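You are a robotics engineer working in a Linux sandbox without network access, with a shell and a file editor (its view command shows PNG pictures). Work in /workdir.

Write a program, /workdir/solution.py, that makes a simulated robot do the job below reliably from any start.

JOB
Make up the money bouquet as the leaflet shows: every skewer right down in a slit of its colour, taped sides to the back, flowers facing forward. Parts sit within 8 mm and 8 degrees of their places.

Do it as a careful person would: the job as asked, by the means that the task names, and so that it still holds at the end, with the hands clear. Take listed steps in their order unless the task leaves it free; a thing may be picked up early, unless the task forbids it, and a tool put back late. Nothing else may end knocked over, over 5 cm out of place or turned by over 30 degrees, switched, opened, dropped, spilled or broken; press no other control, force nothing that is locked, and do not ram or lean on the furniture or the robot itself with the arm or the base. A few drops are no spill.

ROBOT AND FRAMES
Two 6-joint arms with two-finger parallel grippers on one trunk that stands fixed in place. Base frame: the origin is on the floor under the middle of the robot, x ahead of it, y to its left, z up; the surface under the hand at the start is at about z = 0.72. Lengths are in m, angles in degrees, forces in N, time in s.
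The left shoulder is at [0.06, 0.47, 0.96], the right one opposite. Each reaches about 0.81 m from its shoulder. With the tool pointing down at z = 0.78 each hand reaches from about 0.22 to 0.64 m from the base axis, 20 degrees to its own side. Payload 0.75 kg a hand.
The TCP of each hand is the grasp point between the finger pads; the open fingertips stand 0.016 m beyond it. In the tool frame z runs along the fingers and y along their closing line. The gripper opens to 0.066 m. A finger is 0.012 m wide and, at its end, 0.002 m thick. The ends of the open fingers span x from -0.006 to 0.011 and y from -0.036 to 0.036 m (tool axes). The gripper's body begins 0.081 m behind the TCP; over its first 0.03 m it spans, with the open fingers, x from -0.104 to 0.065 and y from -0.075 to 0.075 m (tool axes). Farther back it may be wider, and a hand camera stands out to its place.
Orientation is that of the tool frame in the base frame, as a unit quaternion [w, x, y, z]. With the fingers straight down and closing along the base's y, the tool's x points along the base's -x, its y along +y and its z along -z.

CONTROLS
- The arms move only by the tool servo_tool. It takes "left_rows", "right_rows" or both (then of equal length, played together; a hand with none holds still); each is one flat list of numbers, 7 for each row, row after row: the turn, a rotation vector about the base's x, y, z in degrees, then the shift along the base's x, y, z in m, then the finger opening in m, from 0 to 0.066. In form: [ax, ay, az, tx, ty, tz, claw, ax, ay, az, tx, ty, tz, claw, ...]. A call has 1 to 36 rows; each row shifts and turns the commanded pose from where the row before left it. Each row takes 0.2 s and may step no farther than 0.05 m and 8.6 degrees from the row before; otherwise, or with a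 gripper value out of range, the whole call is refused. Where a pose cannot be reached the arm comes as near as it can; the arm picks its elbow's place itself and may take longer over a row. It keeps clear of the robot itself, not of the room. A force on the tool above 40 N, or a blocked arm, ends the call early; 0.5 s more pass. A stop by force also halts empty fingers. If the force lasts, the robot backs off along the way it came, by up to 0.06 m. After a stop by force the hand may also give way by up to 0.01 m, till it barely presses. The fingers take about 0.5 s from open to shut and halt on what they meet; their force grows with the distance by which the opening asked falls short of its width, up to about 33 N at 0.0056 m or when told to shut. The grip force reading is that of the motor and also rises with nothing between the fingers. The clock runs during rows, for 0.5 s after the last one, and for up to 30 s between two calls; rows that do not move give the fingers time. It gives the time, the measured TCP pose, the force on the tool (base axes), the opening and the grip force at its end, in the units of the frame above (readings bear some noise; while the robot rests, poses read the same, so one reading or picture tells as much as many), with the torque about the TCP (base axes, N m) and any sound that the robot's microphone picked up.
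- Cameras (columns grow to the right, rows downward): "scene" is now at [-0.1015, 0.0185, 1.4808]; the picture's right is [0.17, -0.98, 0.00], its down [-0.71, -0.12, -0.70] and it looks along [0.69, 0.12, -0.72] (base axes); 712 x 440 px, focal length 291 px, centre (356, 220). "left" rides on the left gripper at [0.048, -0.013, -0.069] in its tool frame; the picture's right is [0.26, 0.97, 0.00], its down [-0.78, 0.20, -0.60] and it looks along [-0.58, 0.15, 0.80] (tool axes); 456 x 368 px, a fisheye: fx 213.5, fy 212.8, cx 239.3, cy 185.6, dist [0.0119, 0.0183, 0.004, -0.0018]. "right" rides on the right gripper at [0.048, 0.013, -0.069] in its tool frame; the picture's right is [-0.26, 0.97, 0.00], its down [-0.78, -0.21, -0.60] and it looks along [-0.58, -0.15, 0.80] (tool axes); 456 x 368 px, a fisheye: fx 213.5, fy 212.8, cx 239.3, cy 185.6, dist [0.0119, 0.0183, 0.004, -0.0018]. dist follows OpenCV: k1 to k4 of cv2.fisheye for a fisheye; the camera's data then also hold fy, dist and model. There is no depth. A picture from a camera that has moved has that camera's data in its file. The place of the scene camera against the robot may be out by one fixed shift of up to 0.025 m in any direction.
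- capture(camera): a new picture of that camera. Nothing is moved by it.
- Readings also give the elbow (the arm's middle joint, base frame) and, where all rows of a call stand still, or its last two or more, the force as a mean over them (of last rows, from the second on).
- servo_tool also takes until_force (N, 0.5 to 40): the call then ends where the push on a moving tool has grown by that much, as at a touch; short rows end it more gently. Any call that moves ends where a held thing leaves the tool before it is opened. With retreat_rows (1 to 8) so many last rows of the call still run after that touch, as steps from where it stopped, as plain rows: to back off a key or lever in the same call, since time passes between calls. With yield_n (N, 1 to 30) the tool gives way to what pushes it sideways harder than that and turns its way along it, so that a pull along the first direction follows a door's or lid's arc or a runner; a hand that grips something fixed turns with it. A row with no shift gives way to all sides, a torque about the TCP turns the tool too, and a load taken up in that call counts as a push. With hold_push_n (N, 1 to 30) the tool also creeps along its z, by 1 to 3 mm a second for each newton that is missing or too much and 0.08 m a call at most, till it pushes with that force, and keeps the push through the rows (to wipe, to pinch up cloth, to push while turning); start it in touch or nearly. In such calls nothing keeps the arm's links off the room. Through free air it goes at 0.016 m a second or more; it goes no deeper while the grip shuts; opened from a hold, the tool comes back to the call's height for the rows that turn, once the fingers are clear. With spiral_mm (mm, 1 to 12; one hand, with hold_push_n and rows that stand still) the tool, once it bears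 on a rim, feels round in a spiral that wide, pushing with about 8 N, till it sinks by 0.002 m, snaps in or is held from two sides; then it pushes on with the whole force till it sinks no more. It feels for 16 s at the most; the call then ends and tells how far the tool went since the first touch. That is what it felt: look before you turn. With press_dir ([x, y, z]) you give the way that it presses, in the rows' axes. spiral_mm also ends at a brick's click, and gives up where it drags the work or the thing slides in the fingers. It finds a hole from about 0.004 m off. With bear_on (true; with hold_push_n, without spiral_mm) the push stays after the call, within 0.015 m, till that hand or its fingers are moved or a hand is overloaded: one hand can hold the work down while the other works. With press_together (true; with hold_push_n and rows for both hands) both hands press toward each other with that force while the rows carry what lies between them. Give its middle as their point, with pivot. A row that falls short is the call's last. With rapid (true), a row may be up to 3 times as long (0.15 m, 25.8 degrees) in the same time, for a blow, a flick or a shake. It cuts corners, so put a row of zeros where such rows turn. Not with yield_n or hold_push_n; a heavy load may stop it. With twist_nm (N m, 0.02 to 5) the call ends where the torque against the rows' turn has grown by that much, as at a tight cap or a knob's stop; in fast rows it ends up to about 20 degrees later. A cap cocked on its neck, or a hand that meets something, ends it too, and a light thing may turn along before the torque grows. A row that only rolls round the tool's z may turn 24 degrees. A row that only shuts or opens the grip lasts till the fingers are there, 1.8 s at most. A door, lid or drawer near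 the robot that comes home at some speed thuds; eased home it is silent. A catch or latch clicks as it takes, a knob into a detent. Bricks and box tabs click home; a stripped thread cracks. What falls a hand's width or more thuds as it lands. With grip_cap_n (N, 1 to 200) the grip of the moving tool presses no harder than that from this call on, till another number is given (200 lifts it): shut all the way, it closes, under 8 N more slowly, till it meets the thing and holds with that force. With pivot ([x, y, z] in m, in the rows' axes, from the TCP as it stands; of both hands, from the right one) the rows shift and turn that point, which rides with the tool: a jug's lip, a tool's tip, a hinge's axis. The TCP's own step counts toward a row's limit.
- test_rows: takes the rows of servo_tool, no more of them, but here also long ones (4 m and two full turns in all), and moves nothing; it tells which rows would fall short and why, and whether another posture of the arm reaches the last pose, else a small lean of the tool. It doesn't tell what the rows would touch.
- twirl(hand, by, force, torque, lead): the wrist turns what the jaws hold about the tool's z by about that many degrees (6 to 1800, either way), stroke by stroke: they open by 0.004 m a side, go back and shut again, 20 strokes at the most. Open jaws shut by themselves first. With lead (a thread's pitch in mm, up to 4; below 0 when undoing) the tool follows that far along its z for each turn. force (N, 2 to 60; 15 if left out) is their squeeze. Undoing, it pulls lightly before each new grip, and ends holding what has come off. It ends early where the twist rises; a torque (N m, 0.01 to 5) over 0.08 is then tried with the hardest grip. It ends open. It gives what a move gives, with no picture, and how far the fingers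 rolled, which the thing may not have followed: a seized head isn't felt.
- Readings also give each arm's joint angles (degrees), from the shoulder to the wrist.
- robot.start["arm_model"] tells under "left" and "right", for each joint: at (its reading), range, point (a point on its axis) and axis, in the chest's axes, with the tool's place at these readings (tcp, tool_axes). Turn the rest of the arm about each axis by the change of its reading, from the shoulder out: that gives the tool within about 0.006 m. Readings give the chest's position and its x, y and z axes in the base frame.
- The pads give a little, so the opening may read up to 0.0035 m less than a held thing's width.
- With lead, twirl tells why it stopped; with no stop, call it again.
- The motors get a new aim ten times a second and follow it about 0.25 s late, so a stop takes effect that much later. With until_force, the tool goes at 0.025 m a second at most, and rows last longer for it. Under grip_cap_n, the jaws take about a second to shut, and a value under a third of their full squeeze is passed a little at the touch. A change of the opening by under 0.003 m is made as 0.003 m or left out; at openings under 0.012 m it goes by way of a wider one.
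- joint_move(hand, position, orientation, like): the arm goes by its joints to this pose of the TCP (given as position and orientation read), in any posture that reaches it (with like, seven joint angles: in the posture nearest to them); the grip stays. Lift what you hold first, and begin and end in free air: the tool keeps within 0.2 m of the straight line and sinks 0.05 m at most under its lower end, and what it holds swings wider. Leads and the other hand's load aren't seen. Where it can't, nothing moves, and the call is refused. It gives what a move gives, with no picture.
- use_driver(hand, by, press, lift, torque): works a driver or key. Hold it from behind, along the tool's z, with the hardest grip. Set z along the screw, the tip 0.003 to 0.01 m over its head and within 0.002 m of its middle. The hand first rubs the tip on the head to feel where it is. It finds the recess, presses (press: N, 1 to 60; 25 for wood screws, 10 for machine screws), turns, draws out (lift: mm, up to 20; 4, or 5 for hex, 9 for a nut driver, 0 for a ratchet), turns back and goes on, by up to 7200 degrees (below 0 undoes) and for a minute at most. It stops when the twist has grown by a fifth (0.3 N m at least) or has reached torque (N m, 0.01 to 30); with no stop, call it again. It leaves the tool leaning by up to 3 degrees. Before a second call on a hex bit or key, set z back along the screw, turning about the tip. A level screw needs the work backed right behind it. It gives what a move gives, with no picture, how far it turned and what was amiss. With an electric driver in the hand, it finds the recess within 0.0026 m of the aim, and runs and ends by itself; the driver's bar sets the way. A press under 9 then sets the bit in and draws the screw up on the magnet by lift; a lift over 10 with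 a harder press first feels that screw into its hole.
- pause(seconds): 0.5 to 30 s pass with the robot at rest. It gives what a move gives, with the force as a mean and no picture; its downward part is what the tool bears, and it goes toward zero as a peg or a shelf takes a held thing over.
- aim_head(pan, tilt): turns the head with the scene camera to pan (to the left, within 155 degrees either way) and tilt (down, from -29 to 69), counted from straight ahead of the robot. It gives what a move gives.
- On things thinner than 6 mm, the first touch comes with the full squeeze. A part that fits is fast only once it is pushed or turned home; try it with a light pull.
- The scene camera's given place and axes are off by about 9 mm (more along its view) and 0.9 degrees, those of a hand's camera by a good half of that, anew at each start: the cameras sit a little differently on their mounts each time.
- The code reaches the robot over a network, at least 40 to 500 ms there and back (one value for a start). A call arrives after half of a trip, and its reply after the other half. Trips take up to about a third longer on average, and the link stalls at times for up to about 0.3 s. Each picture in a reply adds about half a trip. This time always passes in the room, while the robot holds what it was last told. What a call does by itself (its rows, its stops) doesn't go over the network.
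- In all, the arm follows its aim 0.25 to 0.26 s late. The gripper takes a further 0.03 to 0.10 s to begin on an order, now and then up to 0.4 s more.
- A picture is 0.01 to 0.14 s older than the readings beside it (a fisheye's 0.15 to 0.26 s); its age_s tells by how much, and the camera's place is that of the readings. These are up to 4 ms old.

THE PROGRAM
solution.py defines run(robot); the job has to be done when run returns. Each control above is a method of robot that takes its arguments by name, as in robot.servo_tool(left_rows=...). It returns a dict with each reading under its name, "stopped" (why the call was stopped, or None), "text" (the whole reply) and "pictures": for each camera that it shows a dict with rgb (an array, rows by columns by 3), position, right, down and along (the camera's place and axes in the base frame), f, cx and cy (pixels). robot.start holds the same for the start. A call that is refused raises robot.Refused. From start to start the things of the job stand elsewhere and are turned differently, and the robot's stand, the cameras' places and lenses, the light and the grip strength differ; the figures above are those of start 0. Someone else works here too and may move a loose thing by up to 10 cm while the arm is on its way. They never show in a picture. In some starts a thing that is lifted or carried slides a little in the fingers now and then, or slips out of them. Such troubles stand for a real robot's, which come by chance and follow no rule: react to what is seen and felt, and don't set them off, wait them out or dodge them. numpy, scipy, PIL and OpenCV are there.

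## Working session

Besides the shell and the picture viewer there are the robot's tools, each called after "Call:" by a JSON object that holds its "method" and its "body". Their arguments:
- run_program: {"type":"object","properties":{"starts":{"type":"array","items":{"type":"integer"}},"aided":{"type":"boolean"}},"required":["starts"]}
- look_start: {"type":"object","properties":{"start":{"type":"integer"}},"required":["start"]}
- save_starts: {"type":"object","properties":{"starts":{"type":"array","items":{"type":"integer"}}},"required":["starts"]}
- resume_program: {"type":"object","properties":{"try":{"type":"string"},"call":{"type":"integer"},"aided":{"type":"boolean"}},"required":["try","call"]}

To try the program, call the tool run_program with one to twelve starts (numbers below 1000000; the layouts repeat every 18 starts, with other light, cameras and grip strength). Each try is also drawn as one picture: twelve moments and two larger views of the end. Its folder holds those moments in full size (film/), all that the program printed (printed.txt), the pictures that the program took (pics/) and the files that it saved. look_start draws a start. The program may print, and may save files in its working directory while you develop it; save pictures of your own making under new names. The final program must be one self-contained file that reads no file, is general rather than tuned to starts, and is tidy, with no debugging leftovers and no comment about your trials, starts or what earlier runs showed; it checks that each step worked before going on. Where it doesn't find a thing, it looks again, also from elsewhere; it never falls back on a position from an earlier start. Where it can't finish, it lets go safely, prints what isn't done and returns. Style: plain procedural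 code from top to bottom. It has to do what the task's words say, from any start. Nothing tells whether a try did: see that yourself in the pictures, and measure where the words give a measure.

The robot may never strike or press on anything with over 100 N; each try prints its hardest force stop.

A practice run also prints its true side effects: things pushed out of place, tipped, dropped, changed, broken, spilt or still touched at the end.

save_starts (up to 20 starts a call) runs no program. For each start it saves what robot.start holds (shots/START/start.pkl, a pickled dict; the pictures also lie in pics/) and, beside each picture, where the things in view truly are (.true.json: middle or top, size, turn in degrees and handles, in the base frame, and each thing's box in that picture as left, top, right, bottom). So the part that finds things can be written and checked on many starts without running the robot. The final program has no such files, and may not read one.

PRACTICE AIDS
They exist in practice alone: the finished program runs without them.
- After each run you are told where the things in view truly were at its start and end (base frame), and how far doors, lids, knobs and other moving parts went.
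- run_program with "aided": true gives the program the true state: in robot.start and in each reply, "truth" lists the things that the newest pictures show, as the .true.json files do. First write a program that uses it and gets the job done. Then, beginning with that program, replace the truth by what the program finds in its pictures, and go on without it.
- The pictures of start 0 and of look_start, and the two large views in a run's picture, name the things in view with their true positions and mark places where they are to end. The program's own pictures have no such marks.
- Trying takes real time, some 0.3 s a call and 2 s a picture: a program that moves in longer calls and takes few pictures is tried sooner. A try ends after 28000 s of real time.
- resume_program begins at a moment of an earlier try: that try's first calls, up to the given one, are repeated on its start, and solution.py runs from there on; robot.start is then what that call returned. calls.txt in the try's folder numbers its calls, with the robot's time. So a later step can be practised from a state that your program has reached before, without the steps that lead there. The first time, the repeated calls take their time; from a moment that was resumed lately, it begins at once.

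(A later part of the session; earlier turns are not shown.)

```bash
cd /workdir; ls; ls src dev runs; cat src/a_head.py
```

```text
__pycache__
dev
pics
runs
shots
solution.py
src
start0
truths.txt
dev:
cal.pkl
cal2.pkl
cals.py
cam.py
dbg.py
e1.py
e2.py
e3.py
kin.py
lib.py
mk.sh
mont.py
p0.pkl
p1.pkl
p2.pkl
plate.npy
rim.npy
t1.py
t10.py
t11.py
t2.py
t3.py
t4.py
t5.py
t6.py
t7.py
t8.py
t9.py
u1.py
u10.py
u11.py
u12.py
u2.py
u3.py
u4.py
u5.py
u6.py
u7.py
u8.py
u9.py
views.pkl
x1.py
x2.py
x3.py
x4.py
x5.py
xlib.py

runs:
002_start6
003_start0
004_start0
004_start4
004_start9
005_start0
006_start0
007_start0
008_start0
009_start0
010_start0
011_start0
012_start0
013_start0
014_start0
015_start0

src:
a_head.py
b_move.py
c_plate.py
"""Make up the money bouquet: every skewer goes, face forward, into the slit of its colour."""
import cv2
import numpy as np
from scipy import ndimage
from scipy.optimize import least_squares
from scipy.spatial import cKDTree
from scipy.spatial.transform import Rotation

HANDS = ('left', 'right')
SIDE = {'left': 1.0, 'right': -1.0}
OTHER = {'left': 'right', 'right': 'left'}
UP = np.array([0.0, 0.0, 1.0])

# Everything that is learnt while the program runs.
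W = {}


class Trouble(Exception):
    """A step did not work out."""


# ---------------------------------------------------------------- geometry

def turn(axis, angle):
    """Rotation(s) by angle (radians) about x, y or z (axis 0, 1, 2)."""
    angle = np.asarray(angle, float)
    i, j = (axis + 1) % 3, (axis + 2) % 3
    R = np.zeros(angle.shape + (3, 3))
    R[..., axis, axis] = 1
    R[..., i, i] = R[..., j, j] = np.cos(angle)
    R[..., j, i] = np.sin(angle)
    R[..., i, j] = -R[..., j, i]
    return R


def spin(axis, degrees):
    return turn(axis, np.radians(degrees))


def frame(R=np.eye(3), p=(0, 0, 0)):
    T = np.eye(4)
    T[:3, :3], T[:3, 3] = R, p
    return T


def inverse(T):
    return frame(T[:3, :3].T, -T[:3, :3].T @ T[:3, 3])


def apply(T, points):
    return np.asarray(points, float) @ T[:3, :3].T + T[:3, 3]


def shifted(T, step):
    return frame(T[:3, :3], T[:3, 3] + step)


def nudge(x):
    """The frame of a small motion: rotation vector, then shift."""
    return frame(cv2.Rodrigues(np.array(x[:3], float))[0], x[3:6])


def rotvec(R):
    return Rotation.from_matrix(R).as_rotvec()


def gap(A, B):
    """The small motion, in A's axes, that takes frame A to frame B."""
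    D = inverse(A) @ B
    return np.r_[rotvec(D[:3, :3]), D[:3, 3]]


def unit(v):
    v = np.asarray(v, float)
    return v / (np.linalg.norm(v, axis=-1, keepdims=True) + 1e-12)


def norm(v):
    return np.linalg.norm(v, axis=-1)


# ---------------------------------------------------------------- arms

UPPER_ARM, FOREARM, HAND_LENGTH = np.array([0.06, 0, 0.3]), 0.3, 0.1996
JOINT_LOW = np.radians([-170, -98, 20, -168, -100, -168])
JOINT_HIGH = np.radians([170, 64, 170, 168, 120, 168])
LEAST_BEND = np.radians(12)
LEVEL = np.array([[0, 0, 1.0], [0, 1, 0], [-1, 0, 0]])


def shoulder(hand):
    return np.array([0.06, 0.47 * SIDE[hand], 0.96])


def links(hand, q):
    """Tool rotation, TCP, wrist, elbow and the crook of the upper arm, for one or many postures."""
    q, s = np.asarray(q), SIDE[hand]
    upper = turn(2, -s * q[..., 0]) @ turn(1, q[..., 1])
    fore = upper @ turn(1, q[..., 2] - np.pi / 2)
    palm = fore @ turn(0, -s * q[..., 3]) @ turn(1, q[..., 4]) @ turn(0, -s * q[..., 5])
    elbow = shoulder(hand) + upper @ UPPER_ARM
    wrist = elbow + FOREARM * fore[..., 0]
    return palm @ LEVEL, wrist + HAND_LENGTH * palm[..., 0], wrist, elbow, elbow - UPPER_ARM[0] * upper[..., 0]


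def forward(hand, q):
    return frame(*links(hand, q)[:2])


def solve(hand, T, bend):
    """The posture with the wrist bent this way (1 or -1) that gives a tool pose; None beyond the arm's length."""
    s, upper = SIDE[hand], norm(UPPER_ARM)
    palm = T[:3, :3] @ LEVEL.T
    w = T[:3, 3] - HAND_LENGTH * palm[:, 0] - shoulder(hand)
    d = norm(w)
    if not 0.05 < d < upper + FOREARM - 1e-4:
        return None
    heading, rise = np.arctan2(w[1], w[0]), np.arctan2(w[2], np.hypot(w[0], w[1]))
    a = np.arccos((upper ** 2 + d * d - FOREARM ** 2) / (2 * upper * d))
    b = np.arccos((FOREARM ** 2 + d * d - upper ** 2) / (2 * FOREARM * d))
    q2 = np.pi / 2 - rise - a - np.arctan2(UPPER_ARM[0], UPPER_ARM[2])
    M = (turn(2, heading) @ turn(1, b - rise)).T @ palm
    return np.array([-s * heading, q2, b - rise + np.pi / 2 - q2, -s * np.arctan2(bend * M[1, 0], -bend * M[2, 0]),
                     bend * np.arccos(np.clip(M[0, 0], -1, 1)), -s * np.arctan2(bend * M[0, 1], bend * M[0, 2])])


def posture(hand, T, bend):
    """The posture for a tool pose if it lies well within the joints' ranges, else None."""
    q = solve(hand, T, bend)
    if q is None:
        return None
    motor = q - W['offset'][hand]
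    return q if np.all(motor > JOINT_LOW) and np.all(motor < JOINT_HIGH) and motor[4] * bend > LEAST_BEND else None


def aimed(heading, pitch, roll=0.0):
    """Tool rotation: fingers towards heading, pitched down; at roll 0 the camera is under them."""
    return spin(2, heading) @ spin(1, pitch) @ spin(0, roll) @ LEVEL


def read_pose(reply, hand):
    w, x, y, z = reply[hand + '_orientation']
    return frame(Rotation.from_quat([x, y, z, w]).as_matrix(), reply[hand + '_position'])


def read_joints(reply, hand):
    """The motors' angles, refined with the more finely given TCP position."""
    q = np.radians(np.delete(reply[hand + '_joint angles'], 2))
    tcp = links(hand, np.vstack([q, q + 1e-5 * np.eye(6)]))[1]
    J = (tcp[1:] - tcp[0]).T / 1e-5
    return q + J.T @ np.linalg.solve(J @ J.T + 0.05 * np.eye(3), reply[hand + '_position'] - tcp[0])


# ---------------------------------------------------------------- cameras

def given_camera(pic):
    u, _, v = np.linalg.svd(np.array([pic['right'], pic['down'], pic['along']]).T)
    return frame(u @ v, pic['position'])


def lens_factor(pic, angle):
    k, a2 = pic['dist'], angle * angle
    return 1 + a2 * (k[0] + a2 * (k[1] + a2 * (k[2] + a2 * k[3])))


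def project(pic, points, camera=None):
    """Pixels of points, seen from the picture's camera or from the given camera pose."""
    camera = pic['camera'] if camera is None else camera
    P = (np.asarray(points, float) - camera[:3, 3]) @ camera[:3, :3]
    if pic.get('dist') is None:
        scale = 1 / np.maximum(P[..., 2], 1e-3)
    else:
        r = np.hypot(P[..., 0], P[..., 1]) + 1e-12
        angle = np.arctan2(r, P[..., 2])
        scale = angle * lens_factor(pic, np.minimum(angle, 1.6)) / r
    return np.stack([pic['cx'] + pic['f'] * scale * P[..., 0],
                     pic['cy'] + pic.get('fy', pic['f']) * scale * P[..., 1]], -1)


def rays(pic, pixels):
    """Unit directions, in the base frame, through pixels."""
    pixels = np.asarray(pixels, float)
    x, y = (pixels[..., 0] - pic['cx']) / pic['f'], (pixels[..., 1] - pic['cy']) / pic.get('fy', pic['f'])
    r = np.hypot(x, y) + 1e-12
    angle = np.arctan(r)
    if pic.get('dist') is not None:
        for _ in range(8):
            angle = r / lens_factor(pic, angle)
    return np.stack([np.sin(angle) * x / r, np.sin(angle) * y / r, np.cos(angle)], -1) @ pic['camera'][:3, :3].T


def on_level(pic, pixels, height):
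    """Where the rays through pixels meet a level plane."""
    d, origin = rays(pic, pixels), pic['camera'][:3, 3]
    return origin + d * ((height - origin[2]) / np.minimum(d[..., 2], -1e-3))[..., None]


def sample(image, pixels):
    """The image's values at pixels (any shape, ending in 2)."""
    flat = np.asarray(pixels, np.float32).reshape(-1, 2)
    count = len(flat)
    flat = np.resize(flat, (count // 1024 + 1, 1024, 2))
    values = cv2.remap(image, flat, None, cv2.INTER_LINEAR, borderMode=cv2.BORDER_CONSTANT)
    return values.reshape((-1,) + image.shape[2:])[:count].reshape(np.shape(pixels)[:-1] + image.shape[2:])
```

```bash
cd /workdir; cat src/b_move.py; cat src/c_plate.py
```

```text
# ---------------------------------------------------------------- moving

JOINT_STIFFNESS = np.array([80, 80, 80, 50, 40, 40])


def take_reply(reply):
    W['reply'] = reply
    for hand in HANDS:
        W['motors'][hand] = read_joints(reply, hand)


def joints(hand):
    """The arm's true posture."""
    return W['motors'][hand] + W['offset'][hand]


def tool(hand):
    return forward(hand, joints(hand))


def command_for(hand, q, way):
    """The command that brings the arm to rest at posture q when its joints come from the given ways.

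    The arm's weight bends the joints from their commands, and friction holds them back.
    """
    _, _, wrist, elbow, _ = links(hand, q)
    outward = turn(2, -SIDE[hand] * q[0])[:, 0]
    sag = np.array([0, (2.2 * wrist + 0.5 * elbow - 2.7 * shoulder(hand)) @ outward, 2.1 * (wrist - elbow) @ outward, 0, 0, 0])
    friction = np.array([0.15, max(0.3, 0.75 * sag[1]), 0.5, 0.22, 0.25, 0.2])
    return q - W['offset'][hand] + np.radians(friction * way - sag) + W['trim'][hand]


def play(hand, commands, claw=None, rest=1, **options):
    """Run through joint commands as rows; False if the robot stopped or fell short."""
    claw = W['claw'][hand] if claw is None else claw
    poses = [forward(hand, q) for q in [W['command'][hand]] + list(commands)]
    rows = [[*np.degrees(rotvec(B[:3, :3] @ A[:3, :3].T)), *(B[:3, 3] - A[:3, 3]), claw] for A, B in zip(poses, poses[1:])]
    rows += [[0, 0, 0, 0, 0, 0, claw]] * rest
    W['claw'][hand] = claw
    for first in range(0, len(rows), 36):
        flat = [float(value) for row in rows[first:first + 36] for value in row]
        reply = W['robot'].servo_tool(**{hand + '_rows': flat}, **options)
        take_reply(reply)
        if reply['stopped'] or any('out of reach' in key for key in reply):
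            W['command'][hand] = W['motors'][hand]
            return False
    if len(commands):
        W['command'][hand] = commands[-1]
    return True


def divide(hand, path, step):
    """Postures along a path, so close together that the tool goes no farther than step from one to the next."""
    out = [path[0]]
    for a, b in zip(path, path[1:]):
        R, tcp = links(hand, np.linspace(a, b, 9))[:2]
        swing = norm(rotvec(R[1:] @ R[:-1].transpose(0, 2, 1))).max() * 8
        count = int(max(norm(np.diff(tcp, axis=0)).max() * 8 / step, swing / (step * 3), abs(b - a).max() / (step * 4))) + 1
        out += list(np.linspace(a, b, count + 1)[1:])
    return out


def lead_for(hand, q, force):
    """By how much the soft joints' commands must lead for the TCP to exert this force."""
    tcp = links(hand, np.vstack([q, q + 1e-5 * np.eye(6)]))[1]
    return (tcp[1:] - tcp[0]) @ force / 1e-5 / JOINT_STIFFNESS


def follow(hand, path, step=0.03, learn=0.7, force=np.zeros(3), **options):
    """Move from the present posture through the postures of path, allowing for friction and sag."""
    before = joints(hand)
    path, way, commands = divide(hand, [before] + list(path), step), W['way'][hand], []
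    for a, b in zip(path, path[1:]):
        way = np.where(abs(b - a) > 2e-4, np.sign(b - a), way)
        commands.append(command_for(hand, b, way) + lead_for(hand, b, force))
    if not play(hand, divide(hand, [W['command'][hand]] + commands, 0.042)[1:], **options):
        return False
    W['way'][hand] = way
    W['trim'][hand] = np.clip(W['trim'][hand] + learn * (path[-1] - joints(hand)), -0.035, 0.035)
    return True


def straight(hand, q, T):
    """Postures that take the tool from posture q in a straight line to T; None if some are out of reach."""
    start = forward(hand, q)
    d = gap(start, T)
    count = int(max(norm(d[3:]) / 0.01, norm(d[:3]) / 0.06)) + 1
    path = [posture(hand, start @ nudge(d * (k + 1) / count), np.sign(q[4])) for k in range(count)]
    if any(p is None for p in path) or abs(np.diff([q] + path, axis=0)).max() > 0.6:
        return None
    return path


def glide(hand, T, step=0.012, **options):
    path = straight(hand, joints(hand), T)
    if path is None:
        raise Trouble('out of reach')
    return follow(hand, path, step, **options)


def home_in(hand, T, heading, within, point=(0, 0, 0), tries=5):
    """Bring a point of the tool to its place by short runs along heading, each corrected by the last.

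    Small steps stick and jump; a run that moves every joint one way repeats well.
    """
    bend = np.sign(joints(hand)[4])
    goal, start = posture(hand, T, bend), posture(hand, shifted(T, -0.006 * unit(heading)), bend)
    if goal is None or start is None:
        raise Trouble('out of reach')
    start = goal - np.sign(goal - start) * np.maximum(abs(goal - start), 0.005)
    for attempt in range(tries):
        if not follow(hand, [start, start, goal], 0.004, learn=0.9 if attempt == 0 else 0.6):
            raise Trouble('the hand met something')
        miss = apply(tool(hand), point) - apply(T, point)
        if norm(np.cross(miss, unit(heading))) < within and norm(miss) < 3 * within:
            break


def grip(hand, opening, **options):
    """Set the fingers; gives the opening that they come to."""
    play(hand, [], opening, rest=3, **options)
    return W['reply'][hand + '_opening']


def picture(name):
    """A new picture, with its camera's best known pose."""
    pic = dict(W['robot'].capture(camera=name)['pictures'][name])
    pic['image'], pic['name'] = np.asarray(pic['rgb'], np.float32), name
    if name in HANDS:
        pic['motors'] = W['motors'][name]
        pic['camera'] = tool(name) @ camera_in_tool(name)
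    else:
        pic['camera'] = given_camera(pic)
    return pic


def wake(robot):
    """Set up what is known from the first readings."""
    W.update(robot=robot, views=[], motors={}, claw={hand: 0.066 for hand in HANDS})
    take_reply(robot.start)
    for key in ('offset', 'mount_error', 'trim', 'way'):
        W[key] = {hand: np.zeros(6) for hand in HANDS}
    W['command'] = {hand: command_for(hand, joints(hand), 0) for hand in HANDS}
    W['mount'] = {hand: inverse(tool(hand)) @ given_camera(robot.start['pictures'][hand]) for hand in HANDS}


# ---------------------------------------------------------------- the marked plate

# The plate's frame has its origin in the yellow slit, x to the back and y to the left.
# Each slit: colour, x and y in mm, lean to the back and lean to the left in degrees.
SLITS = [('pink', 35.4, 0, 14, 0), ('pink', 27.8, 21.1, 12.5, 15.5), ('pink', 27.8, -21.1, 12.5, -15.5),
         ('pink', 20.2, 42.1, 11.5, 30), ('pink', 20.2, -42.1, 11.5, -30),
         ('yellow', 0, 0, 0, 0), ('green', -1.15, 36, 0, 22), ('purple', -1.15, -36, 0, -22),
         ('black', -24.4, -15.95, -19, -8.8), ('blue', -24.3, 11.9, -18, 6),
         ('red', -22.4, 38.85, -17.5, 36), ('orange', -22.4, -38.85, -17.5, -36)]
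PAINT = {'pink': (224, 106, 160), 'green': (59, 134, 71), 'yellow': (222, 199, 48), 'purple': (139, 79, 185),
         'red': (212, 54, 52), 'blue': (77, 139, 215), 'black': (59, 56, 59), 'orange': (236, 147, 57),
         'white': (220, 220, 220), 'wrap': (140, 180, 195)}
MARK_HALF = np.array([0.0055, 0.0085])
PLATE_HEIGHT = 0.80


def mark_edges():
    """Points on the straight edges of the marks, with outward normals and the colour step across them."""
    points, normals, steps = [], [], []
    for colour, x, y, back, left in SLITS:
        side = np.sign(left) if abs(left) > 8 else 0
        spots = [(sx * MARK_HALF[0], v, sx, 0) for sx in (-1, 1) for v in np.linspace(-0.0055, 0.0055, 5)
                 if side * v < 1e-4 and not (sx < 0 and colour == 'blue' and v > 0.001)]
        spots += [(u, sy * MARK_HALF[1], 0, sy) for sy in (-1, 1) for u in (-0.0025, 0, 0.0025) if side * sy <= 0]
        for u, v, nx, ny in spots:
            points.append((x / 1000 + u, y / 1000 + v, 0))
            normals.append((nx, ny, 0))
            steps.append(np.log((np.array(PAINT[colour]) + 15) / 235))
    return np.array(points), np.array(normals, float), np.array(steps)


EDGE_POINTS, EDGE_NORMALS, EDGE_STEPS = mark_edges()


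def level_grid(half_x, half_y, cell):
    """Points of a level plane, laid out as a map with the back at the top."""
    x, y = np.meshgrid(np.arange(half_x, -half_x - 1e-9, -cell), np.arange(half_y, -half_y - 1e-9, -cell), indexing='ij')
    return np.stack([x, y, 0 * x], -1)


def plate_drawing(cell):
    G = level_grid(0.046, 0.062, cell)
    image = np.empty(G.shape, np.float32)
    image[:] = PAINT['wrap']
    image[((G[..., 0] - 0.004) / 0.042) ** 4 + (G[..., 1] / 0.056) ** 4 < 1] = PAINT['white']
    for colour, x, y, _, left in SLITS:
        d = G[..., :2] - (x / 1000, y / 1000)
        image[np.all(abs(d) < MARK_HALF, -1)] = PAINT[colour]
        image[np.all(abs(d - (0, left * 1.3e-4)) < (0.003, 0.005 + abs(left) * 6e-5), -1)] = 55
    return image


def colour_contrast(image):
    return np.dstack([image[..., 0] - image[..., 1], image[..., 1] - image[..., 2], 0.5 * image.mean(2)])


def match_plate(pic, plate, reach):
    """Search the picture for the plate within reach of a guess; gives the match's quality and the plate's frame."""
    cell, best = 0.001, (-1, plate)
    drawing = colour_contrast(cv2.GaussianBlur(plate_drawing(cell), (0, 0), 1.2))
    G = level_grid(0.046 + reach, 0.062 + reach, cell)
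    eye = pic['camera'][:3, 3]
    for scale in (0.84, 0.92, 1, 1.09, 1.18):
        for yaw in range(-12, 13, 4):
            guess = frame(plate[:3, :3] @ spin(2, yaw), eye + (plate[:3, 3] - eye) * scale)
            view = colour_contrast(sample(pic['image'], project(pic, apply(guess, G))))
            _, quality, _, (col, row) = cv2.minMaxLoc(cv2.matchTemplate(view, drawing, cv2.TM_CCOEFF_NORMED))
            if quality > best[0]:
                best = quality, guess @ frame(p=(reach - row * cell, reach - col * cell, 0))
    return best


def find_edges(pic, camera, reach):
    """Look across each mark edge, up to reach pixels; gives edge pixels, their normals and which were found."""
    at = project(pic, EDGE_POINTS, camera)
    along = unit(project(pic, EDGE_POINTS + 0.001 * np.cross(UP, EDGE_NORMALS), camera) - at)
    across = along[:, ::-1] * (1, -1)
    across *= np.sign(((project(pic, EDGE_POINTS + 0.001 * EDGE_NORMALS, camera) - at) * across).sum(1))[:, None]
    s = np.arange(-reach - 2, reach + 2.1, 0.5)
    profile = sample(pic['image'], at[:, None] + s[:, None] * across[:, None])
    step = np.log((profile[:, :-8] + 15) / (profile[:, 8:] + 15))
    score = (step * unit(EDGE_STEPS)[:, None]).sum(2)
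    alike = score / (norm(step) + 1e-6)
    outside = profile[:, 8:] / (profile[:, 8:].mean(2, keepdims=True) + 1)
    white = np.median(outside[:, -1], 0)
    score = np.where((alike > 0.93) & (norm(outside - white) < 0.2), score / norm(EDGE_STEPS)[:, None], 0)
    best, index = (score * (1 - 0.3 * (s[4:-4] / reach) ** 2)).argmax(1), np.arange(len(at))
    window = best[:, None] + np.arange(9)
    rise = np.maximum(np.diff((profile[index[:, None], window] * -EDGE_STEPS[:, None]).sum(2), axis=1), 0) ** 2
    offset = (rise * (s[window[:, 1:]] - 0.25)).sum(1) / (rise.sum(1) + 1e-9)
    return at + offset[:, None] * across, across, (score[index, best] > 0.4) & (score[index, best] < 1.8)


def fit_plate(pic, camera, doubt, reaches):
    """Refine the camera's pose in the plate's frame on the marks' edges.

    doubt is the guess's spread in radians and metres. Gives the pose, what the picture alone tells
    about it (an information matrix) and the number of edges that agree.
    """
    prior, x = np.diag(np.repeat(1 / np.array(doubt) ** 2, 3)), np.zeros(6)
    for reach in reaches:
        pixels, across, found = find_edges(pic, camera @ nudge(x), reach)
        for _ in range(4):
            miss = [((project(pic, EDGE_POINTS, camera @ nudge(x + d)) - pixels) * across).sum(1)
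                    for d in np.vstack([np.zeros(6), 1e-5 * np.eye(6)])]
            J, miss = (np.array(miss[1:]) - miss[0]).T / 1e-5, miss[0]
            spread = 0.15 * reach + 0.05
            weight = found / (1 + (miss / spread) ** 2) / spread ** 2
            information = J.T @ (J * weight[:, None])
            x -= np.linalg.solve(information + prior, J.T @ (miss * weight) + prior @ x)
    return camera @ nudge(x), information, int((found & (abs(miss) < 0.5)).sum())


def tool_pose(hand, motors):
    return forward(hand, motors + W['offset'][hand])


def camera_in_tool(hand):
    return W['mount'][hand] @ nudge(W['mount_error'][hand])


def note_view(hand, motors, camera, information):
    """Keep a measured camera pose (in the plate's frame) for the calibration."""
    spread = np.linalg.inv(information + 1e-3 * np.eye(6)) * 2 + np.diag(np.repeat([0.004, 0.0003], 3) ** 2)
    W['views'].append((hand, motors, camera, np.linalg.cholesky(np.linalg.inv(spread)).T))


def calibrate():
    """Fit each arm's joint offsets and camera mount, and the plate's place, to all views of the plate."""
    def unpack(x):
        for i, hand in enumerate(HANDS):
            W['offset'][hand], W['mount_error'][hand] = x[12 * i:12 * i + 6], x[12 * i + 6:12 * i + 12]
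        W['plate'] = frame(turn(2, x[27]), x[24:27])

    def misfit(x):
        unpack(x)
        parts = [(x - expected) / spread]
        for hand, (motors, seen, weights) in views.items():
            R, tcp = links(hand, motors + W['offset'][hand])[:2]
            tools = np.tile(np.eye(4), (len(R), 1, 1))
            tools[:, :3, :3], tools[:, :3, 3] = R, tcp
            D = seen @ inverse(W['plate']) @ tools @ camera_in_tool(hand)
            parts.append(np.einsum('nij,nj->ni', weights, np.c_[rotvec(D[:, :3, :3]), D[:, :3, 3]]).ravel())
        return np.concatenate(parts)

    views = {}
    for hand in HANDS:
        own = [(motors, inverse(camera), weights) for h, motors, camera, weights in W['views'] if h == hand]
        if own:
            views[hand] = [np.array(column) for column in zip(*own)]
    plate = W['plate']
    start = np.r_[np.concatenate([np.r_[W['offset'][h], W['mount_error'][h]] for h in HANDS]),
                  plate[:3, 3], np.arctan2(plate[1, 0], plate[0, 0])]
    expected = np.r_[np.zeros(24), plate[:2, 3], PLATE_HEIGHT, start[27]]
    spread = np.r_[np.tile(np.repeat([0.04, 0.006, 0.0035], [6, 3, 3]), 2), 0.05, 0.05, 0.01, 0.1]
    fit = least_squares(misfit, start, x_scale=0.01, loss='soft_l1', f_scale=2, max_nfev=15)
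    unpack(fit.x)
    return fit
```

```bash
cd /workdir; cat dev/mk.sh dev/dbg.py dev/lib.py; cat dev/x4*.py
```

```text
#!/bin/bash
cd /workdir; cat src/*.py dev/dbg.py dev/cals.py "$@" > solution.py; python3 -m py_compile solution.py


# ---- development wrappers
import builtins, pickle, time, copy
np.set_printoptions(precision=1, suppress=True, linewidth=200)
LOGF=open('log.txt','w'); REC=[]
def log(*a): builtins.print(*a,file=LOGF,flush=True)
_follow=follow
def follow(hand,path,step=0.03,**o):
    b=joints(hand); ok=_follow(hand,path,step,**o); r=W['reply']
    REC.append(('move',hand,b,path[-1],W['command'][hand],W['motors'][hand],W['way'][hand].copy(),W['offset'][hand].copy(),r[hand+'_force'],r[hand+'_torque'],ok))
    T=forward(hand,path[-1])
    if W.get('verbose',1) or not ok: log('  mv',hand[0],'t',r['time'],'to',T[:3,3]*1000,'err',(tool(hand)[:3,3]-T[:3,3])*1000,np.degrees(rotvec(tool(hand)[:3,:3]@T[:3,:3].T)),'F',r[hand+'_force'],'w',r[hand+'_opening'],r.get('sound',''),'' if ok else ('STOP',r['stopped'],[r[k] for k in r if 'out of reach' in k]))
    return ok
_picture=picture; PICS=[]
def picture(name):
    p=_picture(name); PICS.append(p); p['index']=len(PICS)-1
    REC.append(('pic',name,p['camera'].copy(),{h:tool(h) for h in HANDS},{h:W['motors'][h].copy() for h in HANDS}))
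    return p
def truth(cam='scene',key=''):
    r=W['robot'].capture(camera=cam); REC.append(('pic',cam,None,{h:tool(h) for h in HANDS},r.get('truth')))
    return [t for t in r.get('truth',[]) if key in t['name']]
def brief(t): return (t['name'][:8],t['centre'],t['yaw'],t['tilt'],t['foot_top_z'])
def dump(): pickle.dump((REC,{k:v for k,v in W.items() if k not in('robot','reply')}),open('rec.pkl','wb'))
def usecal(st):
    C=pickle.load(open('/workdir/dev/cal2.pkl','rb'))[st] if False else CALS[st]
    for k in ('offset','mount_error'): W[k]={h:np.array(C[k][h]) for h in HANDS}
    W['plate']=np.array(C['plate'])
def jgo(h,T,**o):
    b=np.sign(joints(h)[4]); q=posture(h,T,b)
    if q is None: log('NO IK',h,T[:3,3],None if solve(h,T,b) is None else np.degrees(solve(h,T,b))); raise Trouble('ik')
    return follow(h,[q],**o)
def jmove(h,T,b=1):
    q=posture(h,T,b); c=command_for(h,q,0); P=forward(h,c); x,y,z,w=Rotation.from_matrix(P[:3,:3]).as_quat()
    take_reply(W['robot'].joint_move(hand=h,position=[float(v) for v in P[:3,3]],orientation=[float(v) for v in (w,x,y,z)],like=[float(v) for v in np.degrees(np.insert(c,2,0))])); W['command'][h]=c; W['way'][h]=np.zeros(6)
def run(robot):
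    try: experiment(robot)
    finally: dump()
def lookq(h,eye,target,bends=(1,-1),rolls=range(-180,180,15),near=None):
    d=unit(np.subtract(target,eye)); hd,pt=np.degrees(np.arctan2(d[1],d[0])),-np.degrees(np.arcsin(d[2])); best=None
    for roll in rolls:
        R=aimed(hd,pt,roll)@spin(1,10); T=frame(R,eye-R@W['mount'][h][:3,3])
        for b in bends:
            q=posture(h,T,b)
            if q is None: continue
            c=abs(roll)/90+(0 if near is None else abs(q-near).sum()*0.3)
            if best is None or c<best[0]: best=c,q
    return None if best is None else best[1]
def jq(h,q):
    if np.sign(q[4])==np.sign(joints(h)[4]): follow(h,[q])
    else: jmove(h,forward(h,q),np.sign(q[4]))
def look(h,eye,target,**k):
    q=lookq(h,np.array(eye,float),target,near=joints(h),**k)
    if q is None: log('no look',h,eye); return
    jq(h,q); play(h,[],rest=1); return picture(h)
def parks():
    for h in HANDS:
        glide(h,shifted(tool(h),[-0.03,0.03*SIDE[h],0.02])); jmove(h,frame(aimed(-30*SIDE[h],60),[0.25,0.5*SIDE[h],1.15]))
def slit_frame(i):
    c,x,y,b,l=SLITS[i]; return W['plate']@frame(spin(1,b)@spin(0,-l),(x/1000,y/1000,0))
def near(cam,key,p):
    t=truth(cam,key)
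    return brief(min(t,key=lambda t:norm(np.subtract(t['centre'],p)*[1,1,0.2]))) if t else None
import sys,glob,json,pickle,time
_src=''.join(open(f).read() for f in sorted(glob.glob('/workdir/src/*.py')))
open('/tmp/all_src.py','w').write(_src)
exec(compile(_src,'/tmp/all_src.py','exec'))
from PIL import Image
np.set_printoptions(precision=2,suppress=True,linewidth=200)
def load(path):
    path=path.replace('.png','').replace('.json','')
    c=json.load(open(path+'.json')); c={k:(np.array(v) if isinstance(v,list) else v) for k,v in c.items()}
    c['rgb']=np.array(Image.open(path+'.png').convert('RGB')); c['image']=c['rgb'].astype(np.float32); c['camera']=given_camera(c); c['file']=path; return c
def show(im,scale=1,out='/workdir/pics/z.png'):
    im=np.clip(im,0,255).astype(np.uint8)
    if scale!=1: im=cv2.resize(im,None,fx=scale,fy=scale,interpolation=cv2.INTER_CUBIC)
    Image.fromarray(im).save(out)
def tile(ims,cols):
    h=max(i.shape[0] for i in ims); w=max(i.shape[1] for i in ims); M=np.zeros((h*((len(ims)+cols-1)//cols),w*cols,3),np.uint8)
    for k,i in enumerate(ims):
        i=np.clip(i,0,255); i=np.dstack([i]*3) if i.ndim==2 else i
        M[(k//cols)*h:(k//cols)*h+i.shape[0],(k%cols)*w:(k%cols)*w+i.shape[1]]=i
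    return M
def dots(im,uv,col,scale=1,r=1):
    for u in np.reshape(uv,(-1,2)):
        if np.all(abs(u)<3000): cv2.circle(im,tuple(np.round(((u+0.5)*scale-0.5)*16).astype(int)),r*16,col,-1,cv2.LINE_AA,4)
def big(pic,scale): return cv2.resize(pic['rgb'],None,fx=scale,fy=scale,interpolation=cv2.INTER_CUBIC)
def runlog(run):
    """(pic file, last reply) pairs from an xlib log"""
    L=pickle.load(open(f'/workdir/runs/{run}/log.pkl','rb')); files=[f for f in sorted(glob.glob(f'/workdir/runs/{run}/pics/*.png')) if '/000_' not in f]
    out=[]; last=None
    for t,r in L:
        if t=='move': last=r
        if t.startswith('cap'): out.append((files[len(out)],last))
    return out
def fresh(start):
    s=pickle.load(open(f'/workdir/shots/{start}/start.pkl','rb'))
    W.update(offset={h:np.zeros(6) for h in HANDS},mount_error={h:np.zeros(6) for h in HANDS},views=[],mount={h:inverse(forward(h,read_joints(s,h)))@given_camera(s['pictures'][h]) for h in HANDS})
    return s
def recpics(run):
    """pictures of a dbg run, with calibrated cameras and both tool poses"""
    run=glob.glob(f'/workdir/runs/{run}*')[0]; REC,w=pickle.load(open(run+'/rec.pkl','rb')); W.update(w)
    files=[f for f in sorted(glob.glob(run+'/pics/*.png'),key=lambda f:int(f.split('/')[-1].split('_')[0])) if '/000_' not in f]; out=[]
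    for f,r in zip(files,[r for r in REC if r[0]=='pic']):
        p=load(f); p['name']=r[1]; p['tools']=r[3]; p['extra']=r[4]
        if r[2] is not None: p['camera']=r[2]
        elif r[1] in HANDS: p['camera']=r[3][r[1]]@camera_in_tool(r[1])
        out.append(p)
    return out
def rectify(p,T,xr,yr,cell,tick=0.02):
    """plane z=0 of frame T; columns x, rows -y"""
    X,Y=np.meshgrid(np.arange(*xr,cell),np.arange(yr[1],yr[0],-cell)); im=sample(p['image'],project(p,apply(T,np.dstack([X,Y,0*X])))); im=np.ascontiguousarray((255*(np.clip(im,0,255)/255)**0.6).astype(np.uint8)); ov=im.copy()
    for x in np.arange(np.ceil(xr[0]/tick)*tick,xr[1],tick): u=int(round((x-xr[0])/cell)); cv2.line(ov,(u,0),(u,9999),(255,255,0) if abs(x)<1e-6 else (0,255,255),1); cv2.putText(im,'%d'%round(x*1000),(u+1,10),0,0.35,(255,0,0)); cv2.putText(ov,'%d'%round(x*1000),(u+1,10),0,0.35,(255,0,0))
    for y in np.arange(np.ceil(yr[0]/tick)*tick,yr[1],tick): v=int(round((yr[1]-y)/cell)); cv2.line(ov,(0,v),(9999,v),(255,255,0) if abs(y)<1e-6 else (0,255,255),1); cv2.putText(im,'%d'%round(y*1000),(1,v-1),0,0.35,(255,0,0)); cv2.putText(ov,'%d'%round(y*1000),(1,v-1),0,0.35,(255,0,0))
    return cv2.addWeighted(im,0.7,ov,0.3,0)
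def put(h,hold,i,L,depths,key):
    S=slit_frame(i); at=lambda up:S@frame(p=(0,0,up))@inverse(hold); c=lambda:apply(tool(h)@hold,[0,0,L/2])
    glide(h,at(0.02),0.02)
    p=picture(h); T,I,n=fit_plate(p,inverse(W['plate'])@p['camera'],(0.006,0.0006),(3,2,1.5)); log('plate',n,((W['plate']@T)[:3,3]-p['camera'][:3,3])*1000)
    home_in(h,at(0.004),-S[:3,2],0.0007,hold[:3,3]); picture(h)
    for d in depths:
        ok=glide(h,at(-d),0.004,learn=0,force=-S[:3,2]*(1.5 if d>0.01 else 0)); log('depth',d,apply(inverse(S)@tool(h),hold[:3,3])*1000,near(h,key,c()),c()*1000)
        if not ok: break
    cc=c(); grip(h,0.02); log('open',near(h,key,cc))
    glide(h,tool(h)@frame(p=(0,0,-0.06))); log('away',near(h,key,cc))
def experiment(robot):
    wake(robot); usecal(0); W['verbose']=0; parks()
    h='left'; G=frame(aimed(0,30),[0,0,0.072])
    for k,(tip,depths) in enumerate((([0.342,0.255,0.726],np.arange(0.005,0.05,0.007)),([0.402,0.3,0.726],(0.004,0.014)))):
        T=frame(p=tip)@G; grip(h,0.025); W['verbose']=0
        if k==0: jmove(h,shifted(T,[-0.05,0,0.3]),-1)
        jgo(h,shifted(T,[-0.06,0,0.15])); jgo(h,T@frame(p=(0,0,-0.04))); glide(h,T@frame(p=(0,0,-0.006))); home_in(h,T,T[:3,2],0.001)
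        log('grip',grip(h,0.0)); hold=inverse(tool(h))@frame(p=tip)
        assert glide(h,shifted(T,[0,0,0.04]),0.006,learn=0,force=2.5*UP); glide(h,shifted(T,[-0.03,0,0.15]),0.02); jgo(h,frame(aimed(0,30),[0.35,0.02,0.96]))
        W['verbose']=1; put(h,hold,k,0.246,depths,'note'); W['verbose']=0
        jgo(h,frame(aimed(0,30),[0.33,0.02,0.96]))
    jgo(h,frame(aimed(0,30),[0.3,0.2,1.05]))
    r='right'; tip=np.array([0.538,-0.28,0.726]); 
    for hd in (90,-90):
        T=frame(aimed(hd,75 if hd==90 else 105),tip+[0,0,0.163]); q=posture(r,T,1); log(hd,q)
        if q is not None: break
    grip(r,0.035); jgo(r,shifted(T,[0,0,0.15])); glide(r,shifted(T,[0,0,0.03])); picture(r); glide(r,shifted(T,[0,0,0.006])); W['verbose']=1; home_in(r,T,-UP,0.001); picture(r)
    log('grip',grip(r,0.0,grip_cap_n=10),W['reply']['right_gripper_force']); log(grip(r,0.0),W['reply']['right_gripper_force']); hold=inverse(tool(r))@frame(p=tip); picture(r)
    assert glide(r,shifted(T,[0,0,0.04]),0.006,learn=0,force=2.5*UP); glide(r,shifted(T,[0,0,0.2]),0.02); log(near('scene','green',tip),apply(tool(r)@hold,[0,0,0.083])*1000)
    H=frame(spin(2,-20),[0.40,-0.03,0.86]); jgo(r,shifted(H,[0,-0.05,0.05])@inverse(hold)); glide(r,H@inverse(hold)); picture(r); log(near('scene','green',tip),apply(tool(r)@hold,[0,0,0.083])*1000)
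    T=tool(r)@hold@frame(aimed(0,30),[0,0,0.07]); jgo(h,T@frame(p=(0,0,-0.07))); picture(h); glide(h,T@frame(p=(0,0,-0.03))); picture(h); glide(h,T); picture(h); picture(r)
```

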